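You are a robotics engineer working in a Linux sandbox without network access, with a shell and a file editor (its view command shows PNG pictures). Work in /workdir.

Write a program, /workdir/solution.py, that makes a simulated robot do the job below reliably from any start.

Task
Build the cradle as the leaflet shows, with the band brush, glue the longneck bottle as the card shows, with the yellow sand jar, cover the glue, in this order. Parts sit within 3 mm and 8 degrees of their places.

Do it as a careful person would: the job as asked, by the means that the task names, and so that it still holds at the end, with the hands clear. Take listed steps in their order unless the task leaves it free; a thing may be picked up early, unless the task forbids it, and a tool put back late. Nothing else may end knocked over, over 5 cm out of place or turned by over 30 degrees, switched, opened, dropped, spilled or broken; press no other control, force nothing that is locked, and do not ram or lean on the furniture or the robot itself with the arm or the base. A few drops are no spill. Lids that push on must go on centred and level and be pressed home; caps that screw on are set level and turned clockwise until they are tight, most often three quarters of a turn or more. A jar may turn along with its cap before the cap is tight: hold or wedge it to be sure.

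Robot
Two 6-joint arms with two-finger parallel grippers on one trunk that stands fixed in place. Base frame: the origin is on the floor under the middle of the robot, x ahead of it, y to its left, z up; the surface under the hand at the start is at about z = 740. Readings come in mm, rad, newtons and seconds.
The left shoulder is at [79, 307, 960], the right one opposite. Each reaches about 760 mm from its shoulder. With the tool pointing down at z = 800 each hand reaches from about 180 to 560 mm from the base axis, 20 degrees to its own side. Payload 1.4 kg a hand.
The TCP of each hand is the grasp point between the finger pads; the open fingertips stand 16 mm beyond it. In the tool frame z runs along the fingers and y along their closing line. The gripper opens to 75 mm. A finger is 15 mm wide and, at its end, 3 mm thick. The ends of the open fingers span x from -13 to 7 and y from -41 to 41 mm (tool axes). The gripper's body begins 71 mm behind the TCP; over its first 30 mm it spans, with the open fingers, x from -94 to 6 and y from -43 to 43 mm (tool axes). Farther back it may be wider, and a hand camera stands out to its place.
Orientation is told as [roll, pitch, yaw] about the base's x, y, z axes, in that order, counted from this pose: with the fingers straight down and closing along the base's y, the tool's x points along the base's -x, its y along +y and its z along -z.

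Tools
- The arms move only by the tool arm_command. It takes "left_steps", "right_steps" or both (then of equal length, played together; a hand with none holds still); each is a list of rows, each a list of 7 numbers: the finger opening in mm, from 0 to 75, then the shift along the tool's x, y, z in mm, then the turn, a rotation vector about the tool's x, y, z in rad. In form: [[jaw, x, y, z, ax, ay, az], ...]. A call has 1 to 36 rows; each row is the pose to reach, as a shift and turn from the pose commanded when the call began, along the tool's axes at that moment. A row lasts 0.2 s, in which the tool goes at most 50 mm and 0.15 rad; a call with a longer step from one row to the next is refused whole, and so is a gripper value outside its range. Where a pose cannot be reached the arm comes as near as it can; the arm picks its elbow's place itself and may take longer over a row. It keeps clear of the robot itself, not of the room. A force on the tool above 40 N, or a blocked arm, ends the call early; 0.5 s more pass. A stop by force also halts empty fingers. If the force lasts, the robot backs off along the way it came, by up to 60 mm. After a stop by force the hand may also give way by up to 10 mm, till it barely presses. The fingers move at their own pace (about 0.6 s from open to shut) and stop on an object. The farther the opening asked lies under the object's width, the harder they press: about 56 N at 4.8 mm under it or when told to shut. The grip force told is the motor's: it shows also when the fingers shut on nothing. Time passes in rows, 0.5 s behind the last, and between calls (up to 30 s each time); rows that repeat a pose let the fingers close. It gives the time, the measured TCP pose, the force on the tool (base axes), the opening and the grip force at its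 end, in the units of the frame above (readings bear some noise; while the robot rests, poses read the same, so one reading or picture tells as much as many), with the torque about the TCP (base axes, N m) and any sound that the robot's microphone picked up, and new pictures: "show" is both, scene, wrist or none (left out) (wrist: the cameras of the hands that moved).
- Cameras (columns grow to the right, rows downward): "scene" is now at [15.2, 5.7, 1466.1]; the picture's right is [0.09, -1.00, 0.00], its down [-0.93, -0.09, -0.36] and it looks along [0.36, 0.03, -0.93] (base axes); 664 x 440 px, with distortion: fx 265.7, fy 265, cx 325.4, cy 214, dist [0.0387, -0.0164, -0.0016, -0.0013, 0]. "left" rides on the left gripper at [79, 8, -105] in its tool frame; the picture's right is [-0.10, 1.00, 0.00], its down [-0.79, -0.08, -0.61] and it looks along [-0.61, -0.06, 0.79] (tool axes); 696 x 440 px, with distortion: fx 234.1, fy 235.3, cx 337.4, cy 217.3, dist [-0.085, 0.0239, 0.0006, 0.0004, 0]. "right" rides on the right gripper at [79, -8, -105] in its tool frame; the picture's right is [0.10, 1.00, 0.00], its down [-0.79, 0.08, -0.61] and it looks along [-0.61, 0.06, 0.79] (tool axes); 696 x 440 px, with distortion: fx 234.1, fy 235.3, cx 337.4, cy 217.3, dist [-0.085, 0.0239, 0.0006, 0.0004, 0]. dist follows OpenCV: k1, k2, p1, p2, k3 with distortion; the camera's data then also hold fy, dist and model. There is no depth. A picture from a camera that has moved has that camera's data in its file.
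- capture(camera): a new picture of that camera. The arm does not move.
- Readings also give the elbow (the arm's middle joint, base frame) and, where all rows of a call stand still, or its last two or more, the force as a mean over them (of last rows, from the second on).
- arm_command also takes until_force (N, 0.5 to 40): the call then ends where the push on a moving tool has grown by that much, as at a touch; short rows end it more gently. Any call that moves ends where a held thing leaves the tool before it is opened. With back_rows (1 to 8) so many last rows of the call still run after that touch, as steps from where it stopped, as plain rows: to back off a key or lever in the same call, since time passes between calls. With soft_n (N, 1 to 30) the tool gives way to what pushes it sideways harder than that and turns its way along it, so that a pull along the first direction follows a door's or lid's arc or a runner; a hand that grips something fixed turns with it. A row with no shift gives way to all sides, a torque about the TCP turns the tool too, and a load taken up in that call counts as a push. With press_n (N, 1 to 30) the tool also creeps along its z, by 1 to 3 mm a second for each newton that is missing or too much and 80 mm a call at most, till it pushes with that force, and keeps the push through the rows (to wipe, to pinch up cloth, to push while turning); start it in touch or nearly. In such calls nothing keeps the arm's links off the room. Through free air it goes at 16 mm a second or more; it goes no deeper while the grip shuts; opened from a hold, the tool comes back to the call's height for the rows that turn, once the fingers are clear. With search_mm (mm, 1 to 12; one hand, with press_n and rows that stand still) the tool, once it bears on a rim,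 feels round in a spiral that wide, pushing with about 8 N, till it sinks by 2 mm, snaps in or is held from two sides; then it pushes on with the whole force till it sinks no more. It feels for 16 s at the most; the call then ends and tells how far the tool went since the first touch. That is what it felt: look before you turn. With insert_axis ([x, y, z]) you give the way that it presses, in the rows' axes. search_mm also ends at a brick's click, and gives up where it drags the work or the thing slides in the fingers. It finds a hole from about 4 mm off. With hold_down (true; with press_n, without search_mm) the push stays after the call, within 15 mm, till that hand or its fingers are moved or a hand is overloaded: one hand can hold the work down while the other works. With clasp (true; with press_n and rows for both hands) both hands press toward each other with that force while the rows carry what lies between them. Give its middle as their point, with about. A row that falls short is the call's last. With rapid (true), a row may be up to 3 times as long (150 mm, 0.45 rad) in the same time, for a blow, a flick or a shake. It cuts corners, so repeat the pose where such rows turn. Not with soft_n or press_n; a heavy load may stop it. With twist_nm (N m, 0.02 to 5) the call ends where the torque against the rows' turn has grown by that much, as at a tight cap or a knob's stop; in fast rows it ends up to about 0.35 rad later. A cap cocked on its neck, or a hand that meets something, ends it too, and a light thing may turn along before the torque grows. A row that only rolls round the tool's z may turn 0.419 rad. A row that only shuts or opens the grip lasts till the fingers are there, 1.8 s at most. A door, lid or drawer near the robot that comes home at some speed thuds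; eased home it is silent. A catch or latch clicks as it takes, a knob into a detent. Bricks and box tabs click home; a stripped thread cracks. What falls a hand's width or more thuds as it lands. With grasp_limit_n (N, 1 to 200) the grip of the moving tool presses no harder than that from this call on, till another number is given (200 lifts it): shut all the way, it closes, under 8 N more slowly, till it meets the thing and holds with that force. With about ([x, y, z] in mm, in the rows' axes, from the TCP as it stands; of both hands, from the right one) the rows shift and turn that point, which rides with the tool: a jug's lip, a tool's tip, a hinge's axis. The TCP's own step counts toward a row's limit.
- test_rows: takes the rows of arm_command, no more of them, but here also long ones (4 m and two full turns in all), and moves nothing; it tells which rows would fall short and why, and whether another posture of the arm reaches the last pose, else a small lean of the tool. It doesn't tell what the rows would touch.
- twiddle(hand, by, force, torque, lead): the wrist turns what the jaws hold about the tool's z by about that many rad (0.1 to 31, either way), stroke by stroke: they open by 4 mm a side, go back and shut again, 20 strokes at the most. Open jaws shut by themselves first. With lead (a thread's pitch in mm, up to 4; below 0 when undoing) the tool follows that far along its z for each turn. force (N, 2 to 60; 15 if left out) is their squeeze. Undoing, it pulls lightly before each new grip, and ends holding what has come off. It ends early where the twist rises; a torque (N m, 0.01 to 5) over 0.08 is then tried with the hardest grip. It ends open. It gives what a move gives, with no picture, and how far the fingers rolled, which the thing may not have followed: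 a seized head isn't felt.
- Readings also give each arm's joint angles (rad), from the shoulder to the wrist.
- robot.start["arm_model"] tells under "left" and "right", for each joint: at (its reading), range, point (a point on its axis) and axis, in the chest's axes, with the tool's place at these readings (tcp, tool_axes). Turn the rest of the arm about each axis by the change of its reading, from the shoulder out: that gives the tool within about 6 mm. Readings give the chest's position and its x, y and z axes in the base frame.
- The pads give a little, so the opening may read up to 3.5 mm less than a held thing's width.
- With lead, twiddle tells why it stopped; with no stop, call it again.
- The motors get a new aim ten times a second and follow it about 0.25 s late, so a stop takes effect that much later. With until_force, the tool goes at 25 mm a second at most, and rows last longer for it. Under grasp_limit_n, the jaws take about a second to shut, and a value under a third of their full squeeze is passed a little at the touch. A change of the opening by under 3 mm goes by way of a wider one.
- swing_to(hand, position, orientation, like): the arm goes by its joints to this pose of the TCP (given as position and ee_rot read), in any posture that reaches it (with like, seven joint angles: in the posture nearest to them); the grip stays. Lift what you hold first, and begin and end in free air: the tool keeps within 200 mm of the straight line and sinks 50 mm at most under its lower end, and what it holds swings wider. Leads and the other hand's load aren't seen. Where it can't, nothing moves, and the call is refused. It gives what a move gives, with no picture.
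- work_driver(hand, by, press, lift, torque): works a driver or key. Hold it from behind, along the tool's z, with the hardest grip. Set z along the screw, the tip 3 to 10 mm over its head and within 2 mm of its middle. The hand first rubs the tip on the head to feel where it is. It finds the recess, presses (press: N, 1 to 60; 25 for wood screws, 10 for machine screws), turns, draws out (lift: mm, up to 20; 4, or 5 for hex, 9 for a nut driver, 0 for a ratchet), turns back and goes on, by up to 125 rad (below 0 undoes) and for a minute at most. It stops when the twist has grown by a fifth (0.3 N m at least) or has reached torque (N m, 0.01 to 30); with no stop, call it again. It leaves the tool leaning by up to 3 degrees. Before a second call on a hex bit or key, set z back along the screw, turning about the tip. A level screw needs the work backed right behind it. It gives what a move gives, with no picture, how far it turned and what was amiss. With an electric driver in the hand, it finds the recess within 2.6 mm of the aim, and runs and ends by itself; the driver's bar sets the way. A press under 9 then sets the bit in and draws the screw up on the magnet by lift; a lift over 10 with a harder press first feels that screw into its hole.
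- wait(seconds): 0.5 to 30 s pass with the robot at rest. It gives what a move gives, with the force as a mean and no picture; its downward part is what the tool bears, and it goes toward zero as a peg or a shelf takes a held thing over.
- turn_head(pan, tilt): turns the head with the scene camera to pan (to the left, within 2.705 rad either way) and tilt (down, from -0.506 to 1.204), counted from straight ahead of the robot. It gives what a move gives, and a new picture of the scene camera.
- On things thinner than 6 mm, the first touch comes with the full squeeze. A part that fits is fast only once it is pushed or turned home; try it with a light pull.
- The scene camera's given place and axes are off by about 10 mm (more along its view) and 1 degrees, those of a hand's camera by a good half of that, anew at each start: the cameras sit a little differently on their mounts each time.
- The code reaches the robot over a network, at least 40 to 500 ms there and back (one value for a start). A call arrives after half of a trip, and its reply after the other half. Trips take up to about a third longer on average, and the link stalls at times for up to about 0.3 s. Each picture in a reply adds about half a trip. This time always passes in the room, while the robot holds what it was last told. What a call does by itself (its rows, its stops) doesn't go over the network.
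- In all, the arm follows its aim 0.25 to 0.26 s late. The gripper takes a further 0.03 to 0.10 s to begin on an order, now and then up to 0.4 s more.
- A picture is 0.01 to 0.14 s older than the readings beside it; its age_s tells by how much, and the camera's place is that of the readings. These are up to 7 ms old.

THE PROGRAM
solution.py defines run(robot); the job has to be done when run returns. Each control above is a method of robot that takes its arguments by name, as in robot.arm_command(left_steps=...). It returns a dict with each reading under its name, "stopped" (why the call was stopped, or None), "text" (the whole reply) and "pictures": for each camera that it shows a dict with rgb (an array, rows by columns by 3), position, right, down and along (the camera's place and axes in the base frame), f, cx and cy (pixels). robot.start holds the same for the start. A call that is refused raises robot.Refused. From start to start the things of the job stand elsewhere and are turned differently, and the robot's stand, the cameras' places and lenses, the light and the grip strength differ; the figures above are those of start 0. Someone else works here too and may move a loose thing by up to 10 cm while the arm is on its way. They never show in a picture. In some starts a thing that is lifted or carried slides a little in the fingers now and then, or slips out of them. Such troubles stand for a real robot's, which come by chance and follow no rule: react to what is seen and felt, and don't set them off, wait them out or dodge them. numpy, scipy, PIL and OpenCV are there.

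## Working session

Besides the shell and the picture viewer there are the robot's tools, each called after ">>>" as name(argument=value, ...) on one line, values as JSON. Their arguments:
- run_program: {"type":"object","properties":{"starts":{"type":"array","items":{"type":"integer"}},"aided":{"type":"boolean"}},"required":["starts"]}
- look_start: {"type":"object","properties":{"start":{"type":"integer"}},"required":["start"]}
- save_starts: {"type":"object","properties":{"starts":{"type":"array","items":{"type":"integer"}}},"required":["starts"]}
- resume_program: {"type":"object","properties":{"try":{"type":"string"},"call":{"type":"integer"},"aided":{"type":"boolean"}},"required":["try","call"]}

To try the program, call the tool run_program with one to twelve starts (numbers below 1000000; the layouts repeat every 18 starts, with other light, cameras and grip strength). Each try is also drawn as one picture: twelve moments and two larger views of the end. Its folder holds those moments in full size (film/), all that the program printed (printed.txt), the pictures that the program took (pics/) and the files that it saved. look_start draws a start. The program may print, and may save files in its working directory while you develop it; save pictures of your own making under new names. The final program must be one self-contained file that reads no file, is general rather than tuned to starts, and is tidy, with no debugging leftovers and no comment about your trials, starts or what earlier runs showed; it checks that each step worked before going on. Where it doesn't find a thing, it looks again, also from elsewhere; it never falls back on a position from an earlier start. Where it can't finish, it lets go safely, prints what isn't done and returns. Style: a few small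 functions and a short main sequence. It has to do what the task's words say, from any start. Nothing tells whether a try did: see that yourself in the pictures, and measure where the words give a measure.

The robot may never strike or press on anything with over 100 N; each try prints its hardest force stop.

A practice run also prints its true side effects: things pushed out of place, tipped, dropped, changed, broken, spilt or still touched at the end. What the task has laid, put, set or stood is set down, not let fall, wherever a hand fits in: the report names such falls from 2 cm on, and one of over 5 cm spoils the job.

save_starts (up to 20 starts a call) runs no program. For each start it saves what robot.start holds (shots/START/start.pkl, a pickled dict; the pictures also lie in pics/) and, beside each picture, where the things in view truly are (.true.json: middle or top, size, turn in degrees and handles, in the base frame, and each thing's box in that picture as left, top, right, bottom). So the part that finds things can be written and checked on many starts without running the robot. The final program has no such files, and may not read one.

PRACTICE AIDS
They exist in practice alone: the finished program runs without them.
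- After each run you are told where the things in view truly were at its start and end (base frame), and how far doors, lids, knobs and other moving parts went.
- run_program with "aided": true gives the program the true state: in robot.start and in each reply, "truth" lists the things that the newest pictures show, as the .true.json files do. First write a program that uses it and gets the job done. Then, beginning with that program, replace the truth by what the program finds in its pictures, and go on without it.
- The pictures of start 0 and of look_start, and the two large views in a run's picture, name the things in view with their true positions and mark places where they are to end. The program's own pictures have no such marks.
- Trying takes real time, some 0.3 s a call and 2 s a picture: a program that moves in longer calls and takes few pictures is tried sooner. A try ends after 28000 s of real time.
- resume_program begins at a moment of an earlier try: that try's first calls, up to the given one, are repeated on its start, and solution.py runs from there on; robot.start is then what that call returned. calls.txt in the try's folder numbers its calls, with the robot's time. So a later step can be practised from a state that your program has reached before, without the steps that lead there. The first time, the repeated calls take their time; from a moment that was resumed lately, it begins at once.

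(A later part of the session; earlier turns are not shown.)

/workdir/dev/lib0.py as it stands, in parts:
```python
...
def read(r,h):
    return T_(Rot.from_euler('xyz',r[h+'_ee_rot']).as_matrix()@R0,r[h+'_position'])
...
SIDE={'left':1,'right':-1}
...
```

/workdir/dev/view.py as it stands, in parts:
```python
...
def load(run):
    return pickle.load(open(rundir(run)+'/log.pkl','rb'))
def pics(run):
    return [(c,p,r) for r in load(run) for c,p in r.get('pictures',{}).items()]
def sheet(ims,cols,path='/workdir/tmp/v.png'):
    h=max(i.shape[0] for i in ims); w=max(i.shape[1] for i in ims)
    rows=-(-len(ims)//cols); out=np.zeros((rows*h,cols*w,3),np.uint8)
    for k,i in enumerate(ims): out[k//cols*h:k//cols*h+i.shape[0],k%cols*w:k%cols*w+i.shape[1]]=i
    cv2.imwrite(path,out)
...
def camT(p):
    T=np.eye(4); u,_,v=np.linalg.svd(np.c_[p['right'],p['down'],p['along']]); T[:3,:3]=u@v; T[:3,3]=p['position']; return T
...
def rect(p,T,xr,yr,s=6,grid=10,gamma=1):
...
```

View /workdir/tmp/v.png

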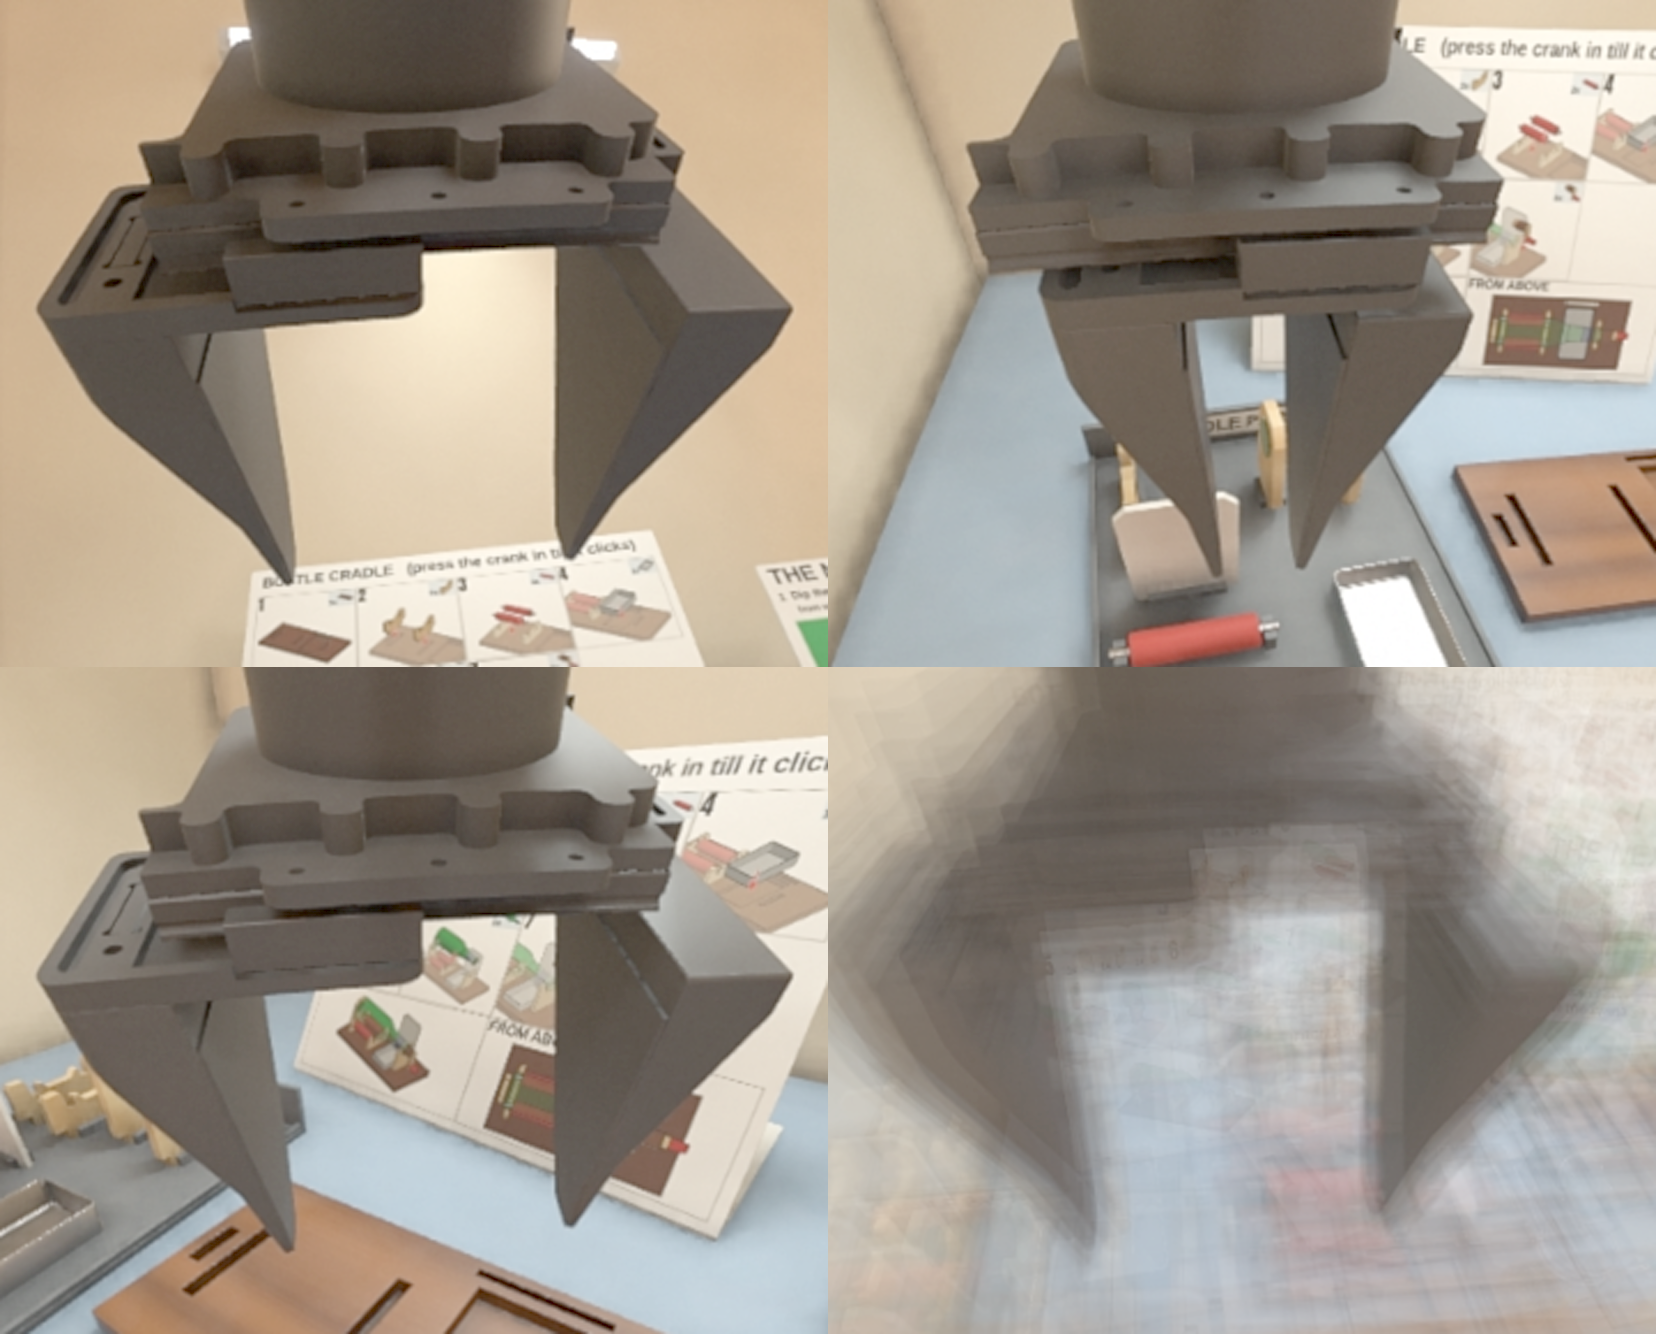

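```bash
cd /workdir; mkdir -p src; cat > src/a_geometry.py <<'E'
"""Builds the bottle cradle, glues the next band of the bottle and covers the glue with sand.

Every thing has a small solid model.  The models' edges are fitted to the pictures, and one Kalman
filter keeps the places of all things together with the errors of the arms and of the cameras.
Lengths are in mm; poses are 4 x 4 matrices in the base frame.
"""
import itertools

import cv2
import numpy as np
from scipy.spatial.transform import Rotation

cv2.setNumThreads(1)
TABLE = 740.0
DEG = np.pi / 180
RANDOM = np.random.default_rng(0)


class Trouble(Exception):
    """A step did not work."""


# ---------------------------------------------------------------- poses

def shift(x=0.0, y=0.0, z=0.0):
    return np.array([[1, 0, 0, x], [0, 1, 0, y], [0, 0, 1, z], [0, 0, 0, 1.0]])


def turn(axis, angle):
    pose, i, j = np.eye(4), (axis + 1) % 3, (axis + 2) % 3
    pose[i, i] = pose[j, j] = np.cos(angle)
    pose[j, i] = np.sin(angle)
    pose[i, j] = -pose[j, i]
    return pose


def rx(degrees):
    return turn(0, degrees * DEG)


def ry(degrees):
    return turn(1, degrees * DEG)


def rz(degrees):
    return turn(2, degrees * DEG)


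inv, norm = np.linalg.inv, np.linalg.norm


def from_step(step):
    """The pose for a shift and a rotation vector."""
    pose = shift(*step[:3])
    pose[:3, :3] = cv2.Rodrigues(np.array(step[3:], float))[0]
    return pose


def to_step(pose):
    return np.r_[pose[:3, 3], Rotation.from_matrix(pose[:3, :3]).as_rotvec()]


def apply(pose, points):
    return np.asarray(points) @ pose[:3, :3].T + pose[:3, 3]


def unit(vectors):
    return vectors / (norm(vectors, axis=-1, keepdims=True) + 1e-12)


def heading(vector):
    return np.arctan2(vector[1], vector[0]) / DEG


def wrapped(degrees):
    return (degrees + 180) % 360 - 180


# ---------------------------------------------------------------- solids

class Solid:
    """Edges (two ends and the normals of both faces), which of them are sharp, and triangles that hide things."""

    def __init__(self, edges=(), sharp=(), triangles=()):
        self.edges = np.reshape(edges, (-1, 4, 3))
        self.sharp = np.array(sharp, bool)
        self.triangles = np.reshape(triangles, (-1, 3, 3))

    def __add__(self, other):
        return Solid(np.r_[self.edges, other.edges], np.r_[self.sharp, other.sharp],
                     np.r_[self.triangles, other.triangles])

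    def unmarked(self):
        return Solid(triangles=self.triangles)

    def see_through(self):
        return Solid(self.edges, self.sharp)


def loft(rings, crease=50, stride=1):
    """The solid through rings of corners that run anticlockwise about the way from ring to ring."""
    rings = np.array(rings, float)
    after = np.roll(rings, -1, 1)
    sides = unit(np.cross(after[1:] - rings[:-1], rings[1:] - after[:-1]))
    caps = unit(np.cross(rings, after).sum(1, keepdims=True)) * np.ones_like(rings)
    faces = np.r_[-caps[:1], sides, caps[-1:]]
    edges = np.r_[np.stack([rings, after, faces[:-1], faces[1:]], 2).reshape(-1, 4, 3),
                  np.stack([rings[:-1], rings[1:], sides, np.roll(sides, 1, 1)], 2).reshape(-1, 4, 3)]
    few = rings[:, ::stride]
    few = np.r_[few[:1, :1] * np.ones_like(few[:1]), few, few[-1:, :1] * np.ones_like(few[:1])]
    after = np.roll(few, -1, 1)
    triangles = np.r_[np.stack([few[:-1], after[:-1], after[1:]], 2)[1:], np.stack([few[:-1], after[1:], few[1:]], 2)[:-1]]
    return Solid(edges, (edges[:, 2] * edges[:, 3]).sum(1) < np.cos(crease * DEG), triangles)


def lathe(profile, pose=np.eye(4), crease=50):
    """A turned solid from (height, radius) pairs."""
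    angle = np.arange(36) * 10 * DEG
    rings = [np.c_[r * np.cos(angle), r * np.sin(angle), np.full(36, z)] for z, r in profile]
    return loft(apply(pose, rings), crease, stride=3)


def oblong(x0, x1, y0, y1, z):
    return [(x0, y0, z), (x1, y0, z), (x1, y1, z), (x0, y1, z)]


def block(x0, x1, y0, y1, z0, z1):
    return loft([oblong(x0, x1, y0, y1, z) for z in (z0, z1)])


def plate(half, thickness):
    """An upright plate across x from one half of its outline: (y, z) pairs from the foot to the top."""
    outline = [(0, 0)] + list(half) + [(-y, z) for y, z in half[::-1]]
    return loft([[(x, y, z) for y, z in outline] for x in (-thickness / 2, thickness / 2)])


def mark(corners):
    """A closed line on a face that looks up."""
    up = (0, 0, 1)
    return Solid([(a, b, up, up) for a, b in zip(corners, np.roll(corners, -1, 0))], [True] * len(corners))


E
cat > src/c_vision.py <<'E'
# ---------------------------------------------------------------- what is known of the room

def spread(xy, z, tilt, yaw):
    """Standard deviations of a pose, from mm and degrees."""
    return np.array([xy, xy, z, tilt * DEG, tilt * DEG, yaw * DEG])


class Room:
    """All frames, with the covariance of their errors."""

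    def __init__(self):
        self.frames = []
        self.covariance = np.zeros((0, 0))

    def join(self, frame):
        self.frames.append(frame)
        self.covariance = np.pad(self.covariance, (0, 6))
        return slice(len(self.covariance) - 6, len(self.covariance))

    def state(self):
        return [frame.local for frame in self.frames], self.covariance.copy()

    def restore(self, state, change=None):
        """Returns to a state, corrected by a change of all errors."""
        self.covariance = state[1].copy()
        for frame, local in zip(self.frames, state[0]):
            frame.local = local
            if change is not None and change[frame.rows].any():
                frame.correct(change[frame.rows])


class Frame:
    """A thing or a camera, placed on its parent (on the floor without one)."""

    def __init__(self, room, name, solid=Solid(), parent=None, local=None):
        self.room, self.name, self.solid, self.parent, self.local = room, name, solid, parent, local
        self.rows = room.join(self)

    @property
    def pose(self):
        return self.parent.pose @ self.local if self.parent else self.local

    @property
    def place(self):
        return self.pose[:3, 3]

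    def correct(self, change):
        self.local = self.local @ from_step(change)

    def own_twists(self):
        pose = self.pose
        axes = pose[:3, :3]
        return np.block([[axes, np.cross(pose[:3, 3], axes.T).T], [np.zeros((3, 3)), axes]])

    def twists(self):
        """How each error in the room moves this frame."""
        twists = self.parent.twists() if self.parent else np.zeros((6, len(self.room.covariance)))
        twists[:, self.rows] += self.own_twists()
        return twists

    def doubt(self, deviations):
        self.room.covariance[self.rows, self.rows] += np.diag(np.square(deviations))

    def assume(self, parent, local, deviations):
        """Forgets what was known of this frame."""
        self.parent, self.local = parent, local
        self.room.covariance[self.rows] = self.room.covariance[:, self.rows] = 0
        self.doubt(deviations)

    def attach(self, parent):
        """From now on the frame moves with another parent."""
        mix = np.eye(len(self.room.covariance))
        mix[self.rows] = inv(self.own_twists()) @ (self.twists() - (parent.twists() if parent else 0))
        self.room.covariance = mix @ self.room.covariance @ mix.T
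        self.parent, self.local = parent, inv(parent.pose) @ self.pose if parent else self.pose


# ---------------------------------------------------------------- pictures

def sample(image, spots):
    spots = np.float32(spots)
    return cv2.remap(image, spots[..., 0], spots[..., 1], cv2.INTER_LINEAR, borderMode=cv2.BORDER_REPLICATE)


def hidden(points, triangles):
    """Which points lie behind the triangles, all in a camera's axes."""
    a, b, c = triangles.transpose(1, 0, 2)
    normals = np.cross(b - a, c - a)
    offsets = (normals * a).sum(1)
    front = offsets < -1e-6
    rays = np.float32(points - 1.5 * unit(points))
    behind = rays @ np.float32(normals[front].T) < offsets[front]
    for start, end in ((a, b), (b, c), (c, a)):
        behind &= rays @ np.float32(np.cross(start[front], end[front]).T) <= 0
    return behind.any(1)


class Picture:
    """A picture, to which the solids of things are fitted."""

    def __init__(self, camera, data):
        self.camera, self.room, self.rgb = camera, camera.room, data["rgb"]
        self.focus = np.array([data["f"], data.get("fy", data["f"])])
        self.centre = np.array([data["cx"], data["cy"]])
        self.lens = np.array(data.get("dist", np.zeros(5)), float)
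        self.size = np.array(self.rgb.shape[1::-1])
        tone = cv2.GaussianBlur(np.float32(self.rgb), (0, 0), 0.7)
        level = cv2.GaussianBlur(tone.mean(2), (0, 0), 5)[..., None] + 40
        self.slopes = [cv2.Sobel(tone, -1, dx, 1 - dx, scale=1 / 8) / level for dx in (1, 0)]
        self.maps = {}

    def project(self, points):
        """Pixels of points in the camera's axes."""
        depth = np.maximum(points[..., 2], 0.4 * norm(points, axis=-1))
        x, y = points[..., 0] / depth, points[..., 1] / depth
        k1, k2, p1, p2, _ = self.lens
        r2 = x * x + y * y
        gain = 1 + k1 * r2 + k2 * r2 * r2 + 2 * (p1 * y + p2 * x)
        return np.stack([x * gain + p2 * r2, y * gain + p1 * r2], -1) * self.focus + self.centre

    def pixels(self, points):
        return self.project(apply(inv(self.camera.pose), points))

    def shows(self, pixels):
        return ((pixels > 3) & (pixels < self.size - 4)).all(-1)

    def outline(self, thing, triangles, count=220):
        """Points on the visible edges of a thing and the edges' directions, in its own axes."""
        seen = inv(self.camera.pose) @ thing.pose
        edges = thing.solid.edges
        facing = (edges[:, 2:] * unit(inv(seen)[:3, 3] - edges[:, :2].mean(1))[:, None]).sum(2)
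        edges = edges[(facing.max(1) > 0) & ((facing.min(1) <= 0) | thing.solid.sharp & (facing.min(1) > 0.15))]
        lengths = norm(np.diff(self.project(apply(seen, edges[:, :2])), axis=1)[:, 0], axis=1) + 1e-9
        marks = np.arange(0.5, lengths.sum(), max(2.0, lengths.sum() / count))
        which = np.searchsorted(lengths.cumsum(), marks)
        along = edges[which, 1] - edges[which, 0]
        points = edges[which, 1] - along * ((lengths.cumsum()[which] - marks) / lengths[which])[:, None]
        keep = self.shows(self.project(apply(seen, points)))
        keep[keep] = ~hidden(apply(seen, points[keep]), triangles)
        return points[keep], unit(along[keep])

    def outlines(self, things):
        view = inv(self.camera.pose)
        triangles = np.concatenate([apply(view @ frame.pose, frame.solid.triangles)
                                    for frame in self.room.frames if frame.local is not None])
        return [(thing, *self.outline(thing, triangles, 600 // len(things) + 60)) for thing in things]

    def linearise(self, outlines):
        """The outlines' pixels and normals, and how each error in the room moves the pixels."""
        parts, own = [], self.camera.twists()
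        for thing, points, directions in outlines:
            pose = thing.pose
            points = apply(pose, points)
            pixels = self.pixels(points)
            slope = (self.pixels(points[:, None] + 0.01 * np.eye(3)) - pixels[:, None]).transpose(0, 2, 1) * 100
            tangents = unit(np.einsum("nij,nj->ni", slope, directions @ pose[:3, :3].T))
            moves = np.concatenate([slope, np.cross(points[:, None], slope)], 2) @ (thing.twists() - own)
            parts.append((pixels, tangents[:, ::-1] * [1, -1], moves))
        return [np.concatenate(part) for part in zip(*parts)]

    def edge_score(self, pixels, normals, blur):
        """How near the pixels lie to edges with these normals, as a mean over the last axis of points."""
        if not self.maps:
            gx, gy = self.slopes
            xx, xy, yy = (np.einsum("ijk,ijk->ij", a, b) for a, b in ((gx, gx), (gx, gy), (gy, gy)))
            power = xx + yy + 0.02 ** 2
            self.maps[0] = [np.maximum(((xx - yy) * np.cos(a) + 2 * xy * np.sin(a)) / power - 0.5, 0) * 2
                            for a in np.float32(np.arange(8) * np.pi / 4)]
        if blur not in self.maps:
            wide = np.ones((int(blur) // 2 * 2 + 1,) * 2)
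            self.maps[blur] = np.array([cv2.GaussianBlur(cv2.dilate(cv2.blur(m, (3, 3)), wide), (0, 0), 0.6 * blur)
                                        for m in self.maps[0]])
        way = np.int32(np.round(np.arctan2(normals[..., 1], normals[..., 0]) * 8 / np.pi)) % 8
        spots = np.int32(np.clip(pixels + 0.5, 0, self.size - 1))
        return self.maps[blur][way, spots[..., 1], spots[..., 0]].mean(-1)

    def search(self, outlines):
        """The likely change of the errors that lays the outlines best on edges, by annealed sampling."""
        pixels, normals, moves = (part[::len(part) // 150 + 1] for part in self.linearise(outlines))
        values, vectors = np.linalg.eigh(self.room.covariance)
        root = vectors * np.sqrt(np.maximum(values, 0))
        modes, sizes, mix = np.linalg.svd(moves.reshape(-1, len(root)) @ root, full_matrices=False)
        reach = sizes / np.sqrt(len(pixels))
        n = int((reach > 0.7).sum())
        if n == 0:
            return np.zeros(len(root))
        modes, tries = np.float32(modes[:, :n] * sizes[:n]).T, RANDOM.normal(size=(3000, n)) * 1.2
        for blur in [b for b in (8, 8, 4, 4, 4, 2, 2, 2, 1, 1) if b <= max(2, reach[0])]:
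            spots = np.float32(pixels) + (np.float32(tries) @ modes).reshape(len(tries), -1, 2)
            scores = self.edge_score(spots, normals, blur) - 0.003 * (tries ** 2).sum(1)
            best = tries[np.argsort(-scores)[:30]]
            jitter = RANDOM.normal(size=(720, n)) * np.minimum(0.5, 0.6 * blur / reach[:n]) * RANDOM.random((720, 1))
            tries = np.r_[best, np.repeat(best, 24, 0) + jitter]
        return root @ mix[:n].T @ tries[0]

    def nearest_edges(self, pixels, normals, reach):
        """How far along each normal the most likely edge lies, and how clear it is (0 to 1)."""
        steps = np.arange(-2 * reach - 1, 2 * reach + 1.1, 0.5)
        gx, gy = (sample(s, pixels[:, None] + steps[:, None] * normals[:, None]) for s in self.slopes)
        nx, ny = normals.T[:, :, None, None]
        across, along = norm(gx * nx + gy * ny, axis=2), norm(gx * ny - gy * nx, axis=2)
        low, mid, high = across[:, :-2], across[:, 1:-1], across[:, 2:]
        clear = mid ** 2 / (mid ** 2 + 0.025 ** 2) * ((mid >= low) & (mid > high) & (mid > 1.8 * along[:, 1:-1]))
        pick = np.arange(len(pixels)), np.argmax(clear * np.exp(-0.5 * (steps[1:-1] / reach) ** 2), 1)
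        peak = np.maximum(across - 0.6 * mid[pick][:, None], 0) * (abs(steps - steps[1:-1][pick[1], None]) < 1.1)
        return (peak @ steps) / (peak.sum(1) + 1e-9), clear[pick]

    def fit(self, *things, need=0.45):
        """Corrects the room so that the things' edges meet the picture's, if the needed share of them does.

        Returns that share, or 0 with nothing changed.
        """
        before, outlines = self.room.state(), self.outlines(things)
        if sum(len(points) for _, points, _ in outlines) < 15:
            return 0.0
        change, covariance = self.search(outlines), before[1]
        for round_, reach in enumerate((3, 2, 1.5, 1.5, 1, 1)):
            self.room.restore(before, change)
            outlines = self.outlines(things) if round_ in (0, 3) else outlines
            pixels, normals, moves = self.linearise(outlines)
            if len(pixels) < 15:
                self.room.restore(before)
                return 0.0
            gaps, clear = self.nearest_edges(pixels, normals, reach)
            rows = np.einsum("ni,nij->nj", normals, moves)
            weighted = rows.T * clear / (1 + (gaps / (0.6 * reach)) ** 2) ** 2 / EDGE_NOISE ** 2
            after = covariance @ inv(np.eye(len(change)) + weighted @ rows @ covariance)
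            change = after @ (weighted @ (gaps + rows @ change))
        share = np.mean((clear > 0.3) & (abs(gaps) < 1))
        self.last = pixels, gaps, clear, share  # DEBUG
        if share < need:
            self.room.restore(before)
            return 0.0
        self.room.restore((before[0], (after + after.T) / 2), change)
        return share


EDGE_NOISE = 1.0
E
cat > dev/calib.py <<'E'
import sys; sys.path.insert(0,'/workdir/dev')
from view import *
import lib0
exec(open('/workdir/src/a_geometry.py').read()); exec(open('/workdir/src/c_vision.py').read())
np.set_printoptions(suppress=True,linewidth=200,precision=2)
def mount(h):
    s=lib0.SIDE[h]; rv={'left':[-.497,-.5475,1.602],'right':[-.5335,-.4837,1.4157]}[h]
    return from_step([79,8*s,-105,*rv])
def bed_solid(v):
    S=block(-150,150,-72,72,-16,0)
    for x,y,w,l in np.reshape(v,(-1,4)): S=S+mark(oblong(x-w/2,x+w/2,y-l/2,y+l/2,0))
    return S
BED=[-136.8,0,9.5,32.4, -118,0,9.5,70.4, -26,0,9.5,70.4, 40.7,0,63.2,105, 40.7,62.5,75,6, 88,0,9.5,48.4]
def overlay(pic,lasts,s=1.5,crop=None,flip=True,label=None):
    im=cv2.resize(np.ascontiguousarray(pic.rgb[:,:,::-1]),None,fx=s,fy=s,interpolation=cv2.INTER_CUBIC)
    for px,gaps,clear,share in lasts:
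        for p,g,c in zip(px,gaps,clear):
            cv2.circle(im,tuple(np.int32(((p+.5)*s-.5)*8)),7,(0,255,0) if c>.3 and abs(g)<1 else (255,0,255),-1,cv2.LINE_AA,3)
    if flip: im=im[::-1,::-1]
    if crop: im=im[int(crop[1]*s):int(crop[3]*s),int(crop[0]*s):int(crop[2]*s)]
    im=np.ascontiguousarray(im)
    if label is not None: cv2.putText(im,str(label),(5,20),0,.6,(0,255,255),2)
    return im
E
cat > tmp/c1.py <<'E'
exec(open('dev/calib.py').read())
import time
ims=[]
for run in ('6:1','6:19','6:37'):
  P=pics(run)
  for i in (13,14,15,16,20,21,22,26):
    h,p,r=P[i]
    room=Room(); tool=Frame(room,'tool'); tool.assume(None,lib0.read(r['prev'],h),spread(6,6,2.5,2.5))
    tool.solid=block(-94,8,-60,60,-200,-55).unmarked()
    cam=Frame(room,'cam',parent=tool,local=mount(h))
    bed=Frame(room,'bed',bed_solid(BED),None,shift(445,55,756)@rz(-90))
    t=time.time(); pic=Picture(cam,p); s=pic.fit(bed,need=0); 
    D=to_step(inv(lib0.read(r['prev'],h))@tool.pose)
    print(run,i,h,round(s,2),D[:3],D[3:]/DEG,'given',to_step(inv(mount(h))@inv(lib0.read(r['prev'],h))@camT(p))[:3],round(time.time()-t,2))
    if run=='6:1': ims.append(overlay(pic,[pic.last],1,(100,150,620,440),label=i))
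sheet(ims,3)
E
python3 tmp/c1.py
```

```text
6:1 13 left 0.85 [ 2.95  7.56 -5.77] [ 1.24 -1.23  0.7 ] given [-2.18 -1.31  0.97] 0.14
6:1 14 left 0.95 [ 6.18  5.27 -6.71] [ 1.51 -0.97  1.24] given [-1.98 -1.5   1.34] 0.12
6:1 15 left 0.88 [ 0.98  5.99 -7.17] [-1.1  -1.69  1.17] given [-0.36 -0.32  2.32] 0.11
6:1 16 left 0.95 [ 4.6   6.42 -6.8 ] [ 0.48 -2.23  1.11] given [-1.48 -0.5   1.87] 0.11
6:1 20 left 0.88 [ 4.35  6.58 -8.84] [ 0.03 -2.34  0.69] given [-2.3  -1.5   1.38] 0.11
6:1 21 right 0.97 [-10.04   4.53  -0.15] [ 4.27 -0.99 -3.04] given [-0.01 -0.55 -1.36] 0.11
6:1 22 right 0.85 [-5.66  8.52 -2.07] [ 2.7  -3.11 -1.91] given [-0.85 -0.15 -0.93] 0.11
6:1 26 right 0.85 [0.45 7.27 0.16] [ 0.58 -3.74 -2.24] given [-0.82  0.52 -0.81] 0.1
6:19 13 left 0.93 [-7.62 -2.59  8.26] [ 2.2  -1.68  0.82] given [-0.15 -0.09  1.87] 0.12
6:19 14 left 0.95 [-6.12 -3.81  7.48] [ 2.55 -1.11  1.14] given [-0.03  0.08  2.03] 0.11
6:19 15 left 0.92 [-8.63 -4.28  6.96] [-0.5  -2.31  1.43] given [ 1.25 -1.58  0.6 ] 0.11
6:19 16 left 0.89 [-6.45 -3.88  6.62] [ 1.24 -2.39  1.07] given [ 0.59 -0.8   1.31] 0.11
6:19 20 left 0.94 [-5.92 -1.95 10.64] [ 2.68 -1.78  0.4 ] given [-0.13 -0.16  1.85] 0.11
6:19 21 right 0.98 [-4.16 -0.06 -2.4 ] [ 3.37 -0.51 -2.82] given [-0.27  0.14 -0.17] 0.11
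6:19 22 right 0.86 [ 1.07  4.23 -4.  ] [ 1.68 -2.71 -1.74] given [-0.14  0.99  0.54] 0.12
6:19 26 right 0.86 [ 7.1   1.77 -1.79] [-0.15 -3.34 -1.96] given [0.32 0.94 0.27] 0.1
6:37 13 left 0.84 [ 4.16  0.91 -6.37] [ 1.6  -1.18  0.44] given [-0.49 -1.93  0.2 ] 0.1
6:37 14 left 0.95 [ 7.88 -0.64 -7.12] [ 2.36 -1.21  1.25] given [-0.68 -2.06  0.16] 0.11
6:37 15 left 0.92 [ 3.21  0.02 -6.69] [-0.28 -1.9   1.17] given [-1.83 -1.37  0.91] 0.11
6:37 16 left 0.93 [ 6.44  0.07 -6.49] [ 1.31 -2.35  1.22] given [-1.88 -1.7   0.24] 0.1
6:37 20 left 0.98 [ 6.62  1.64 -4.64] [ 2.39 -1.62  0.56] given [-1.54 -1.95 -0.11] 0.11
6:37 21 right 0.86 [ -5.65   5.48 -10.92] [ 2.85 -1.88 -2.05] given [ 0.72 -0.56 -1.14] 0.11
6:37 22 right 0.83 [ -3.51   3.72 -10.62] [ 2.91 -1.96 -1.82] given [ 0.76 -0.31 -1.18] 0.11
6:37 26 right 0.89 [ 5.03  2.21 -6.58] [ 1.73 -3.89 -2.11] given [-0.08 -0.91 -1.31] 0.11
```

View /workdir/tmp/v.png

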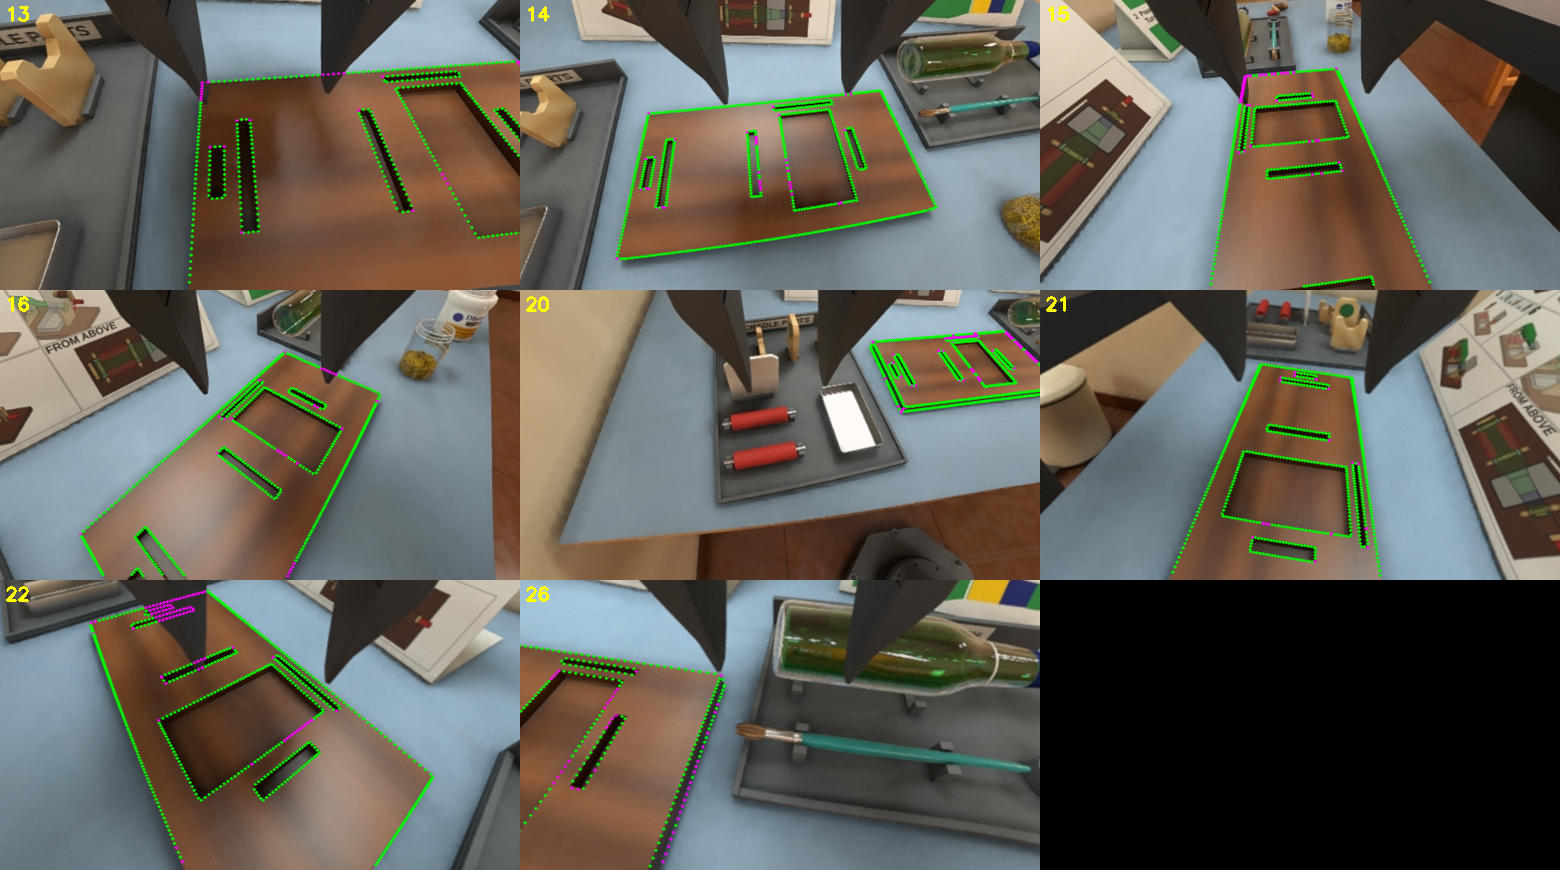

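```bash
cd /workdir; cat > tmp/c2.py <<'E'
exec(open('dev/calib.py').read())
import json,collections
acc=collections.defaultdict(list)
for s in range(18):
    T=json.load(open(f'tmp/true{s}.json'))
    for tn,names in (('cradle parts tray',('roller cheek','rubber roller','end stop','neck fork','sand guard')),('bottle and brush tray',('longneck bottle','band brush'))):
        t=[t for t in T if t['name']==tn]
        if not t: continue
        F=shift(*t[0]['centre'][:2],740)@rz(t[0]['yaw'])
        for n in names:
            ps=sorted([tuple(apply(inv(F),t['centre'])) for t in T if t['name']==n],key=lambda p:p[0]+p[1])
            for k,p in enumerate(ps): acc[n,k].append(p)
for k,v in acc.items(): print(k,np.mean(v,0),np.std(v,0))
M={k:np.mean(v,0) for k,v in acc.items()}
ims=[];P=pics('6:1'); views={}
for i in (3,5,6,8,9,10,11,12):
    h,p,r=P[i]
    room=Room(); tool=Frame(room,'tool'); tool.assume(None,lib0.read(r['prev'],h)@from_step([4,6,-6,0,-.03,.02]),spread(4,4,1.5,1))
    tool.solid=block(-94,8,-60,60,-200,-55).unmarked()
    cam=Frame(room,'cam',parent=tool,local=mount(h))
    tray=Frame(room,'tray',block(-130,130,-150,150,0,12).see_through()+block(-130,130,146,150,6,42),None,shift(433,373.6,740)@rz(-85.3))
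    F={}
    for k,S in ((('roller cheek',0),plate([(35,0),(35,10),(45,10),(45,42),(30,42),(30,30)],9)),(('roller cheek',1),plate([(35,0),(35,10),(45,10),(45,42),(30,42),(30,30)],9)),(('end stop',0),plate([(16,0),(16,10),(24,10),(24,78),(16,86)],9)),(('neck fork',0),plate([(24,0),(24,10),(30,10),(30,69),(20,69),(20,55)],9))):
        F[k]=Frame(room,k,S,tray,shift(*M[k][:2],6))
    k='sand guard',0; F[k]=Frame(room,k,plate([(37,0),(37,90),(31,96)],5),tray,shift(*M[k][:2],6)@rz(90))
    for k in (('rubber roller',0),('rubber roller',1)): F[k]=Frame(room,k,lathe([(-40,11),(40,11)],ry(90)),tray,shift(*M[k]))
    pic=Picture(cam,p); s=pic.fit(tray,*F.values(),need=0); print(i,s)
    views[i]=inv(cam.pose)
Z=rz(90)@rx(90)
def V(i,k,x,*a,**kw): return rect(P[i][1],views[i]@F[k].pose@shift(x)@Z,*a,gamma=.7,**kw)
ims=[V(6,('roller cheek',0),-4.5,(-50,50),(-5,50),8),V(3,('neck fork',0),4.5,(-35,35),(-5,75),6),V(5,('end stop',0),-4.5,(-30,30),(-5,90),5),V(8,('sand guard',0),-2.5,(-42,42),(-5,100),4.5)]
a=np.hstack([np.pad(i,((0,480-len(i)),(0,0),(0,0))) for i in ims])
b=[rect(P[9][1],views[9]@F['rubber roller',0].pose,(-60,60),(-30,30),6,gamma=.7),rect(P[11][1],views[11]@shift(367,300,768)@rz(4.7),(-60,60),(-37,37),6)]
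b=np.hstack([np.pad(i,((0,450-len(i)),(0,0),(0,0))) for i in b])
sheet([a,b],1)
E
python3 tmp/c2.py
```

```text
('roller cheek', 0) [-94.8   75.11  27.  ] [0.55 0.64 0.  ]
('roller cheek', 1) [-39.86  75.    27.  ] [0.47 0.61 0.  ]
('rubber roller', 0) [ -62.14 -104.95   22.  ] [0.59 0.62 0.  ]
('rubber roller', 1) [-62.2  -49.92  22.  ] [0.4 0.6 0. ]
('end stop', 0) [15.04 74.78 49.  ] [0.54 0.29 0.  ]
('neck fork', 0) [74.98 74.77 40.  ] [0.62 0.37 0.  ]
('sand guard', 0) [-62.03  -1.95  54.  ] [0.22 0.56 0.  ]
('longneck bottle', 0) [-2.   27.89 39.  ] [0.38 0.3  0.  ]
('band brush', 0) [-42.4  -45.11  25.  ] [0.48 0.37 0.  ]
3 0.5885634588563459
5 0.5044642857142857
6 0.6217277486910995
8 0.6503623188405797
9 0.7610062893081762
10 0.6359832635983264
11 0.6290322580645161
12 0.5287081339712919
```

View /workdir/tmp/v.png

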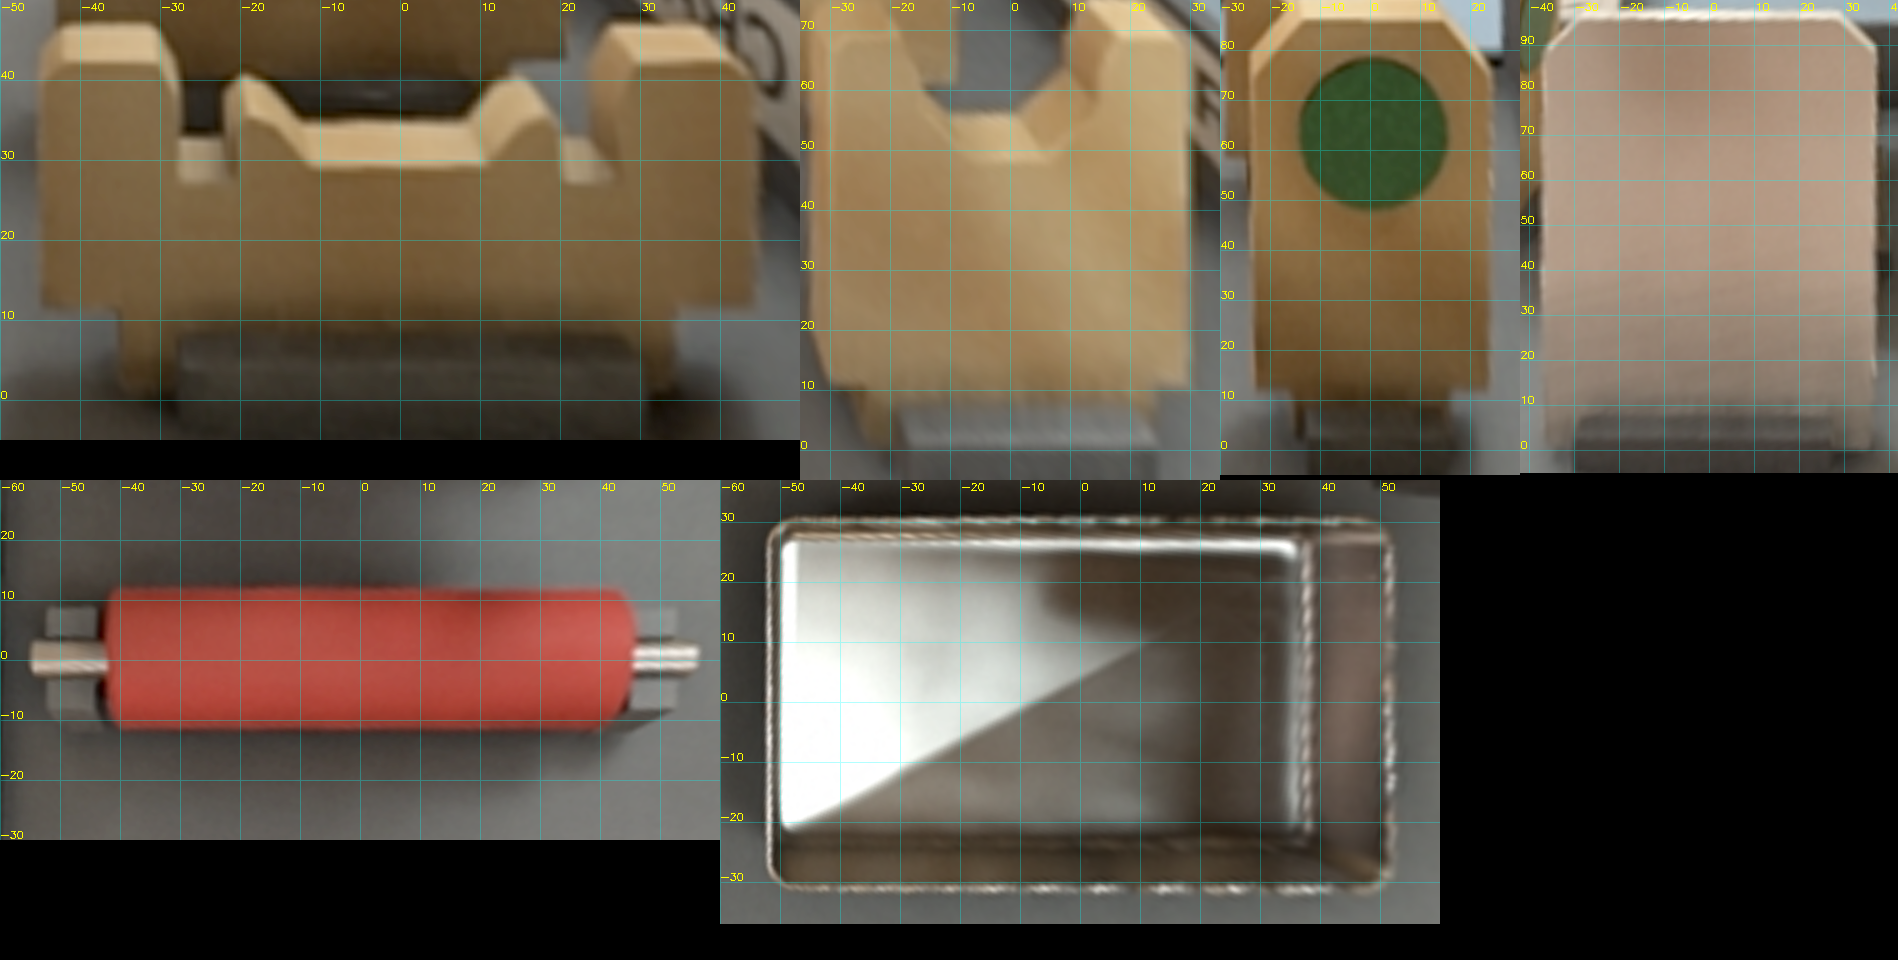

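```bash
cd /workdir; cat > tmp/c3.py <<'E'
exec(open('dev/calib.py').read())
ims=[];P=pics('6:19'); views={}
for i in (23,24,26,28,30,32,34):
    h,p,r=P[i]
    room=Room(); tool=Frame(room,'tool'); tool.assume(None,lib0.read(r['prev'],h)@from_step([7,2,-2,0,-.058,-.035]),spread(4,4,1.5,1))
    tool.solid=block(-94,8,-60,60,-200,-55).unmarked()
    cam=Frame(room,'cam',parent=tool,local=mount(h))
    tray=Frame(room,'tray',block(-130,130,-80,80,0,12).see_through()+block(-130,130,76,80,6,42),None,shift(515,-255,740)@rz(-90))
    bed=Frame(room,'bed',bed_solid(BED),None,shift(445,55,756)@rz(-90))
    g=Frame(room,'g',lathe([(0,33),(75,33)]),None,shift(308,-347,740))
    sj=Frame(room,'g',lathe([(0,23),(65,23)]),None,shift(345,-189,740))
    pic=Picture(cam,p); s=pic.fit(tray,bed,g,sj,need=0); print(i,s)
    views[i]=cam.pose
def V(i,o,ax,*a,**k):
    C=views[i]; ax=np.array(ax,float); y=unit(np.cross(C[:3,3]-o,ax)); T=shift(*o); T[:3,:3]=np.c_[ax,y,np.cross(ax,y)]
    return rect(P[i][1],inv(C)@T,*a,gamma=.8,**k)
def row(ims): h=max(len(i) for i in ims); return np.hstack([np.pad(i,((0,h-len(i)),(0,0),(0,0))) for i in ims])
a=row([V(23,[543,-139,779],[0,-1,0],(-5,130),(-35,35),5),V(24,[543,-139,779],[0,-1,0],(100,235),(-35,35),6)])
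b=row([V(26,[470,-212.5,765],[0,-1,0],(-95,10),(-10,10),7),V(23,[470,-212.5,765],[0,-1,0],(-10,95),(-10,10),7)])
c=row([rect(P[28][1],inv(views[28])@shift(460,-443,752)@rz(24),(-45,45),(-32,32),6,gamma=.8),V(32,[308,-347,740],[0,0,1],(-10,105),(-38,38),4.5),V(34,[345,-189,740],[0,0,1],(-10,88),(-28,28),5)])
w=max(i.shape[1] for i in (a,b,c))
cv2.imwrite('tmp/v.png',np.vstack([np.pad(i,((0,0),(0,w-i.shape[1]),(0,0))) for i in (a,b,c)]))
E
python3 tmp/c3.py
```

```text
23 0.8
24 0.7181818181818181
26 0.6679245283018868
28 0.6071428571428571
30 0.17098445595854922
32 0.6416539050535988
34 0.5855855855855856
```

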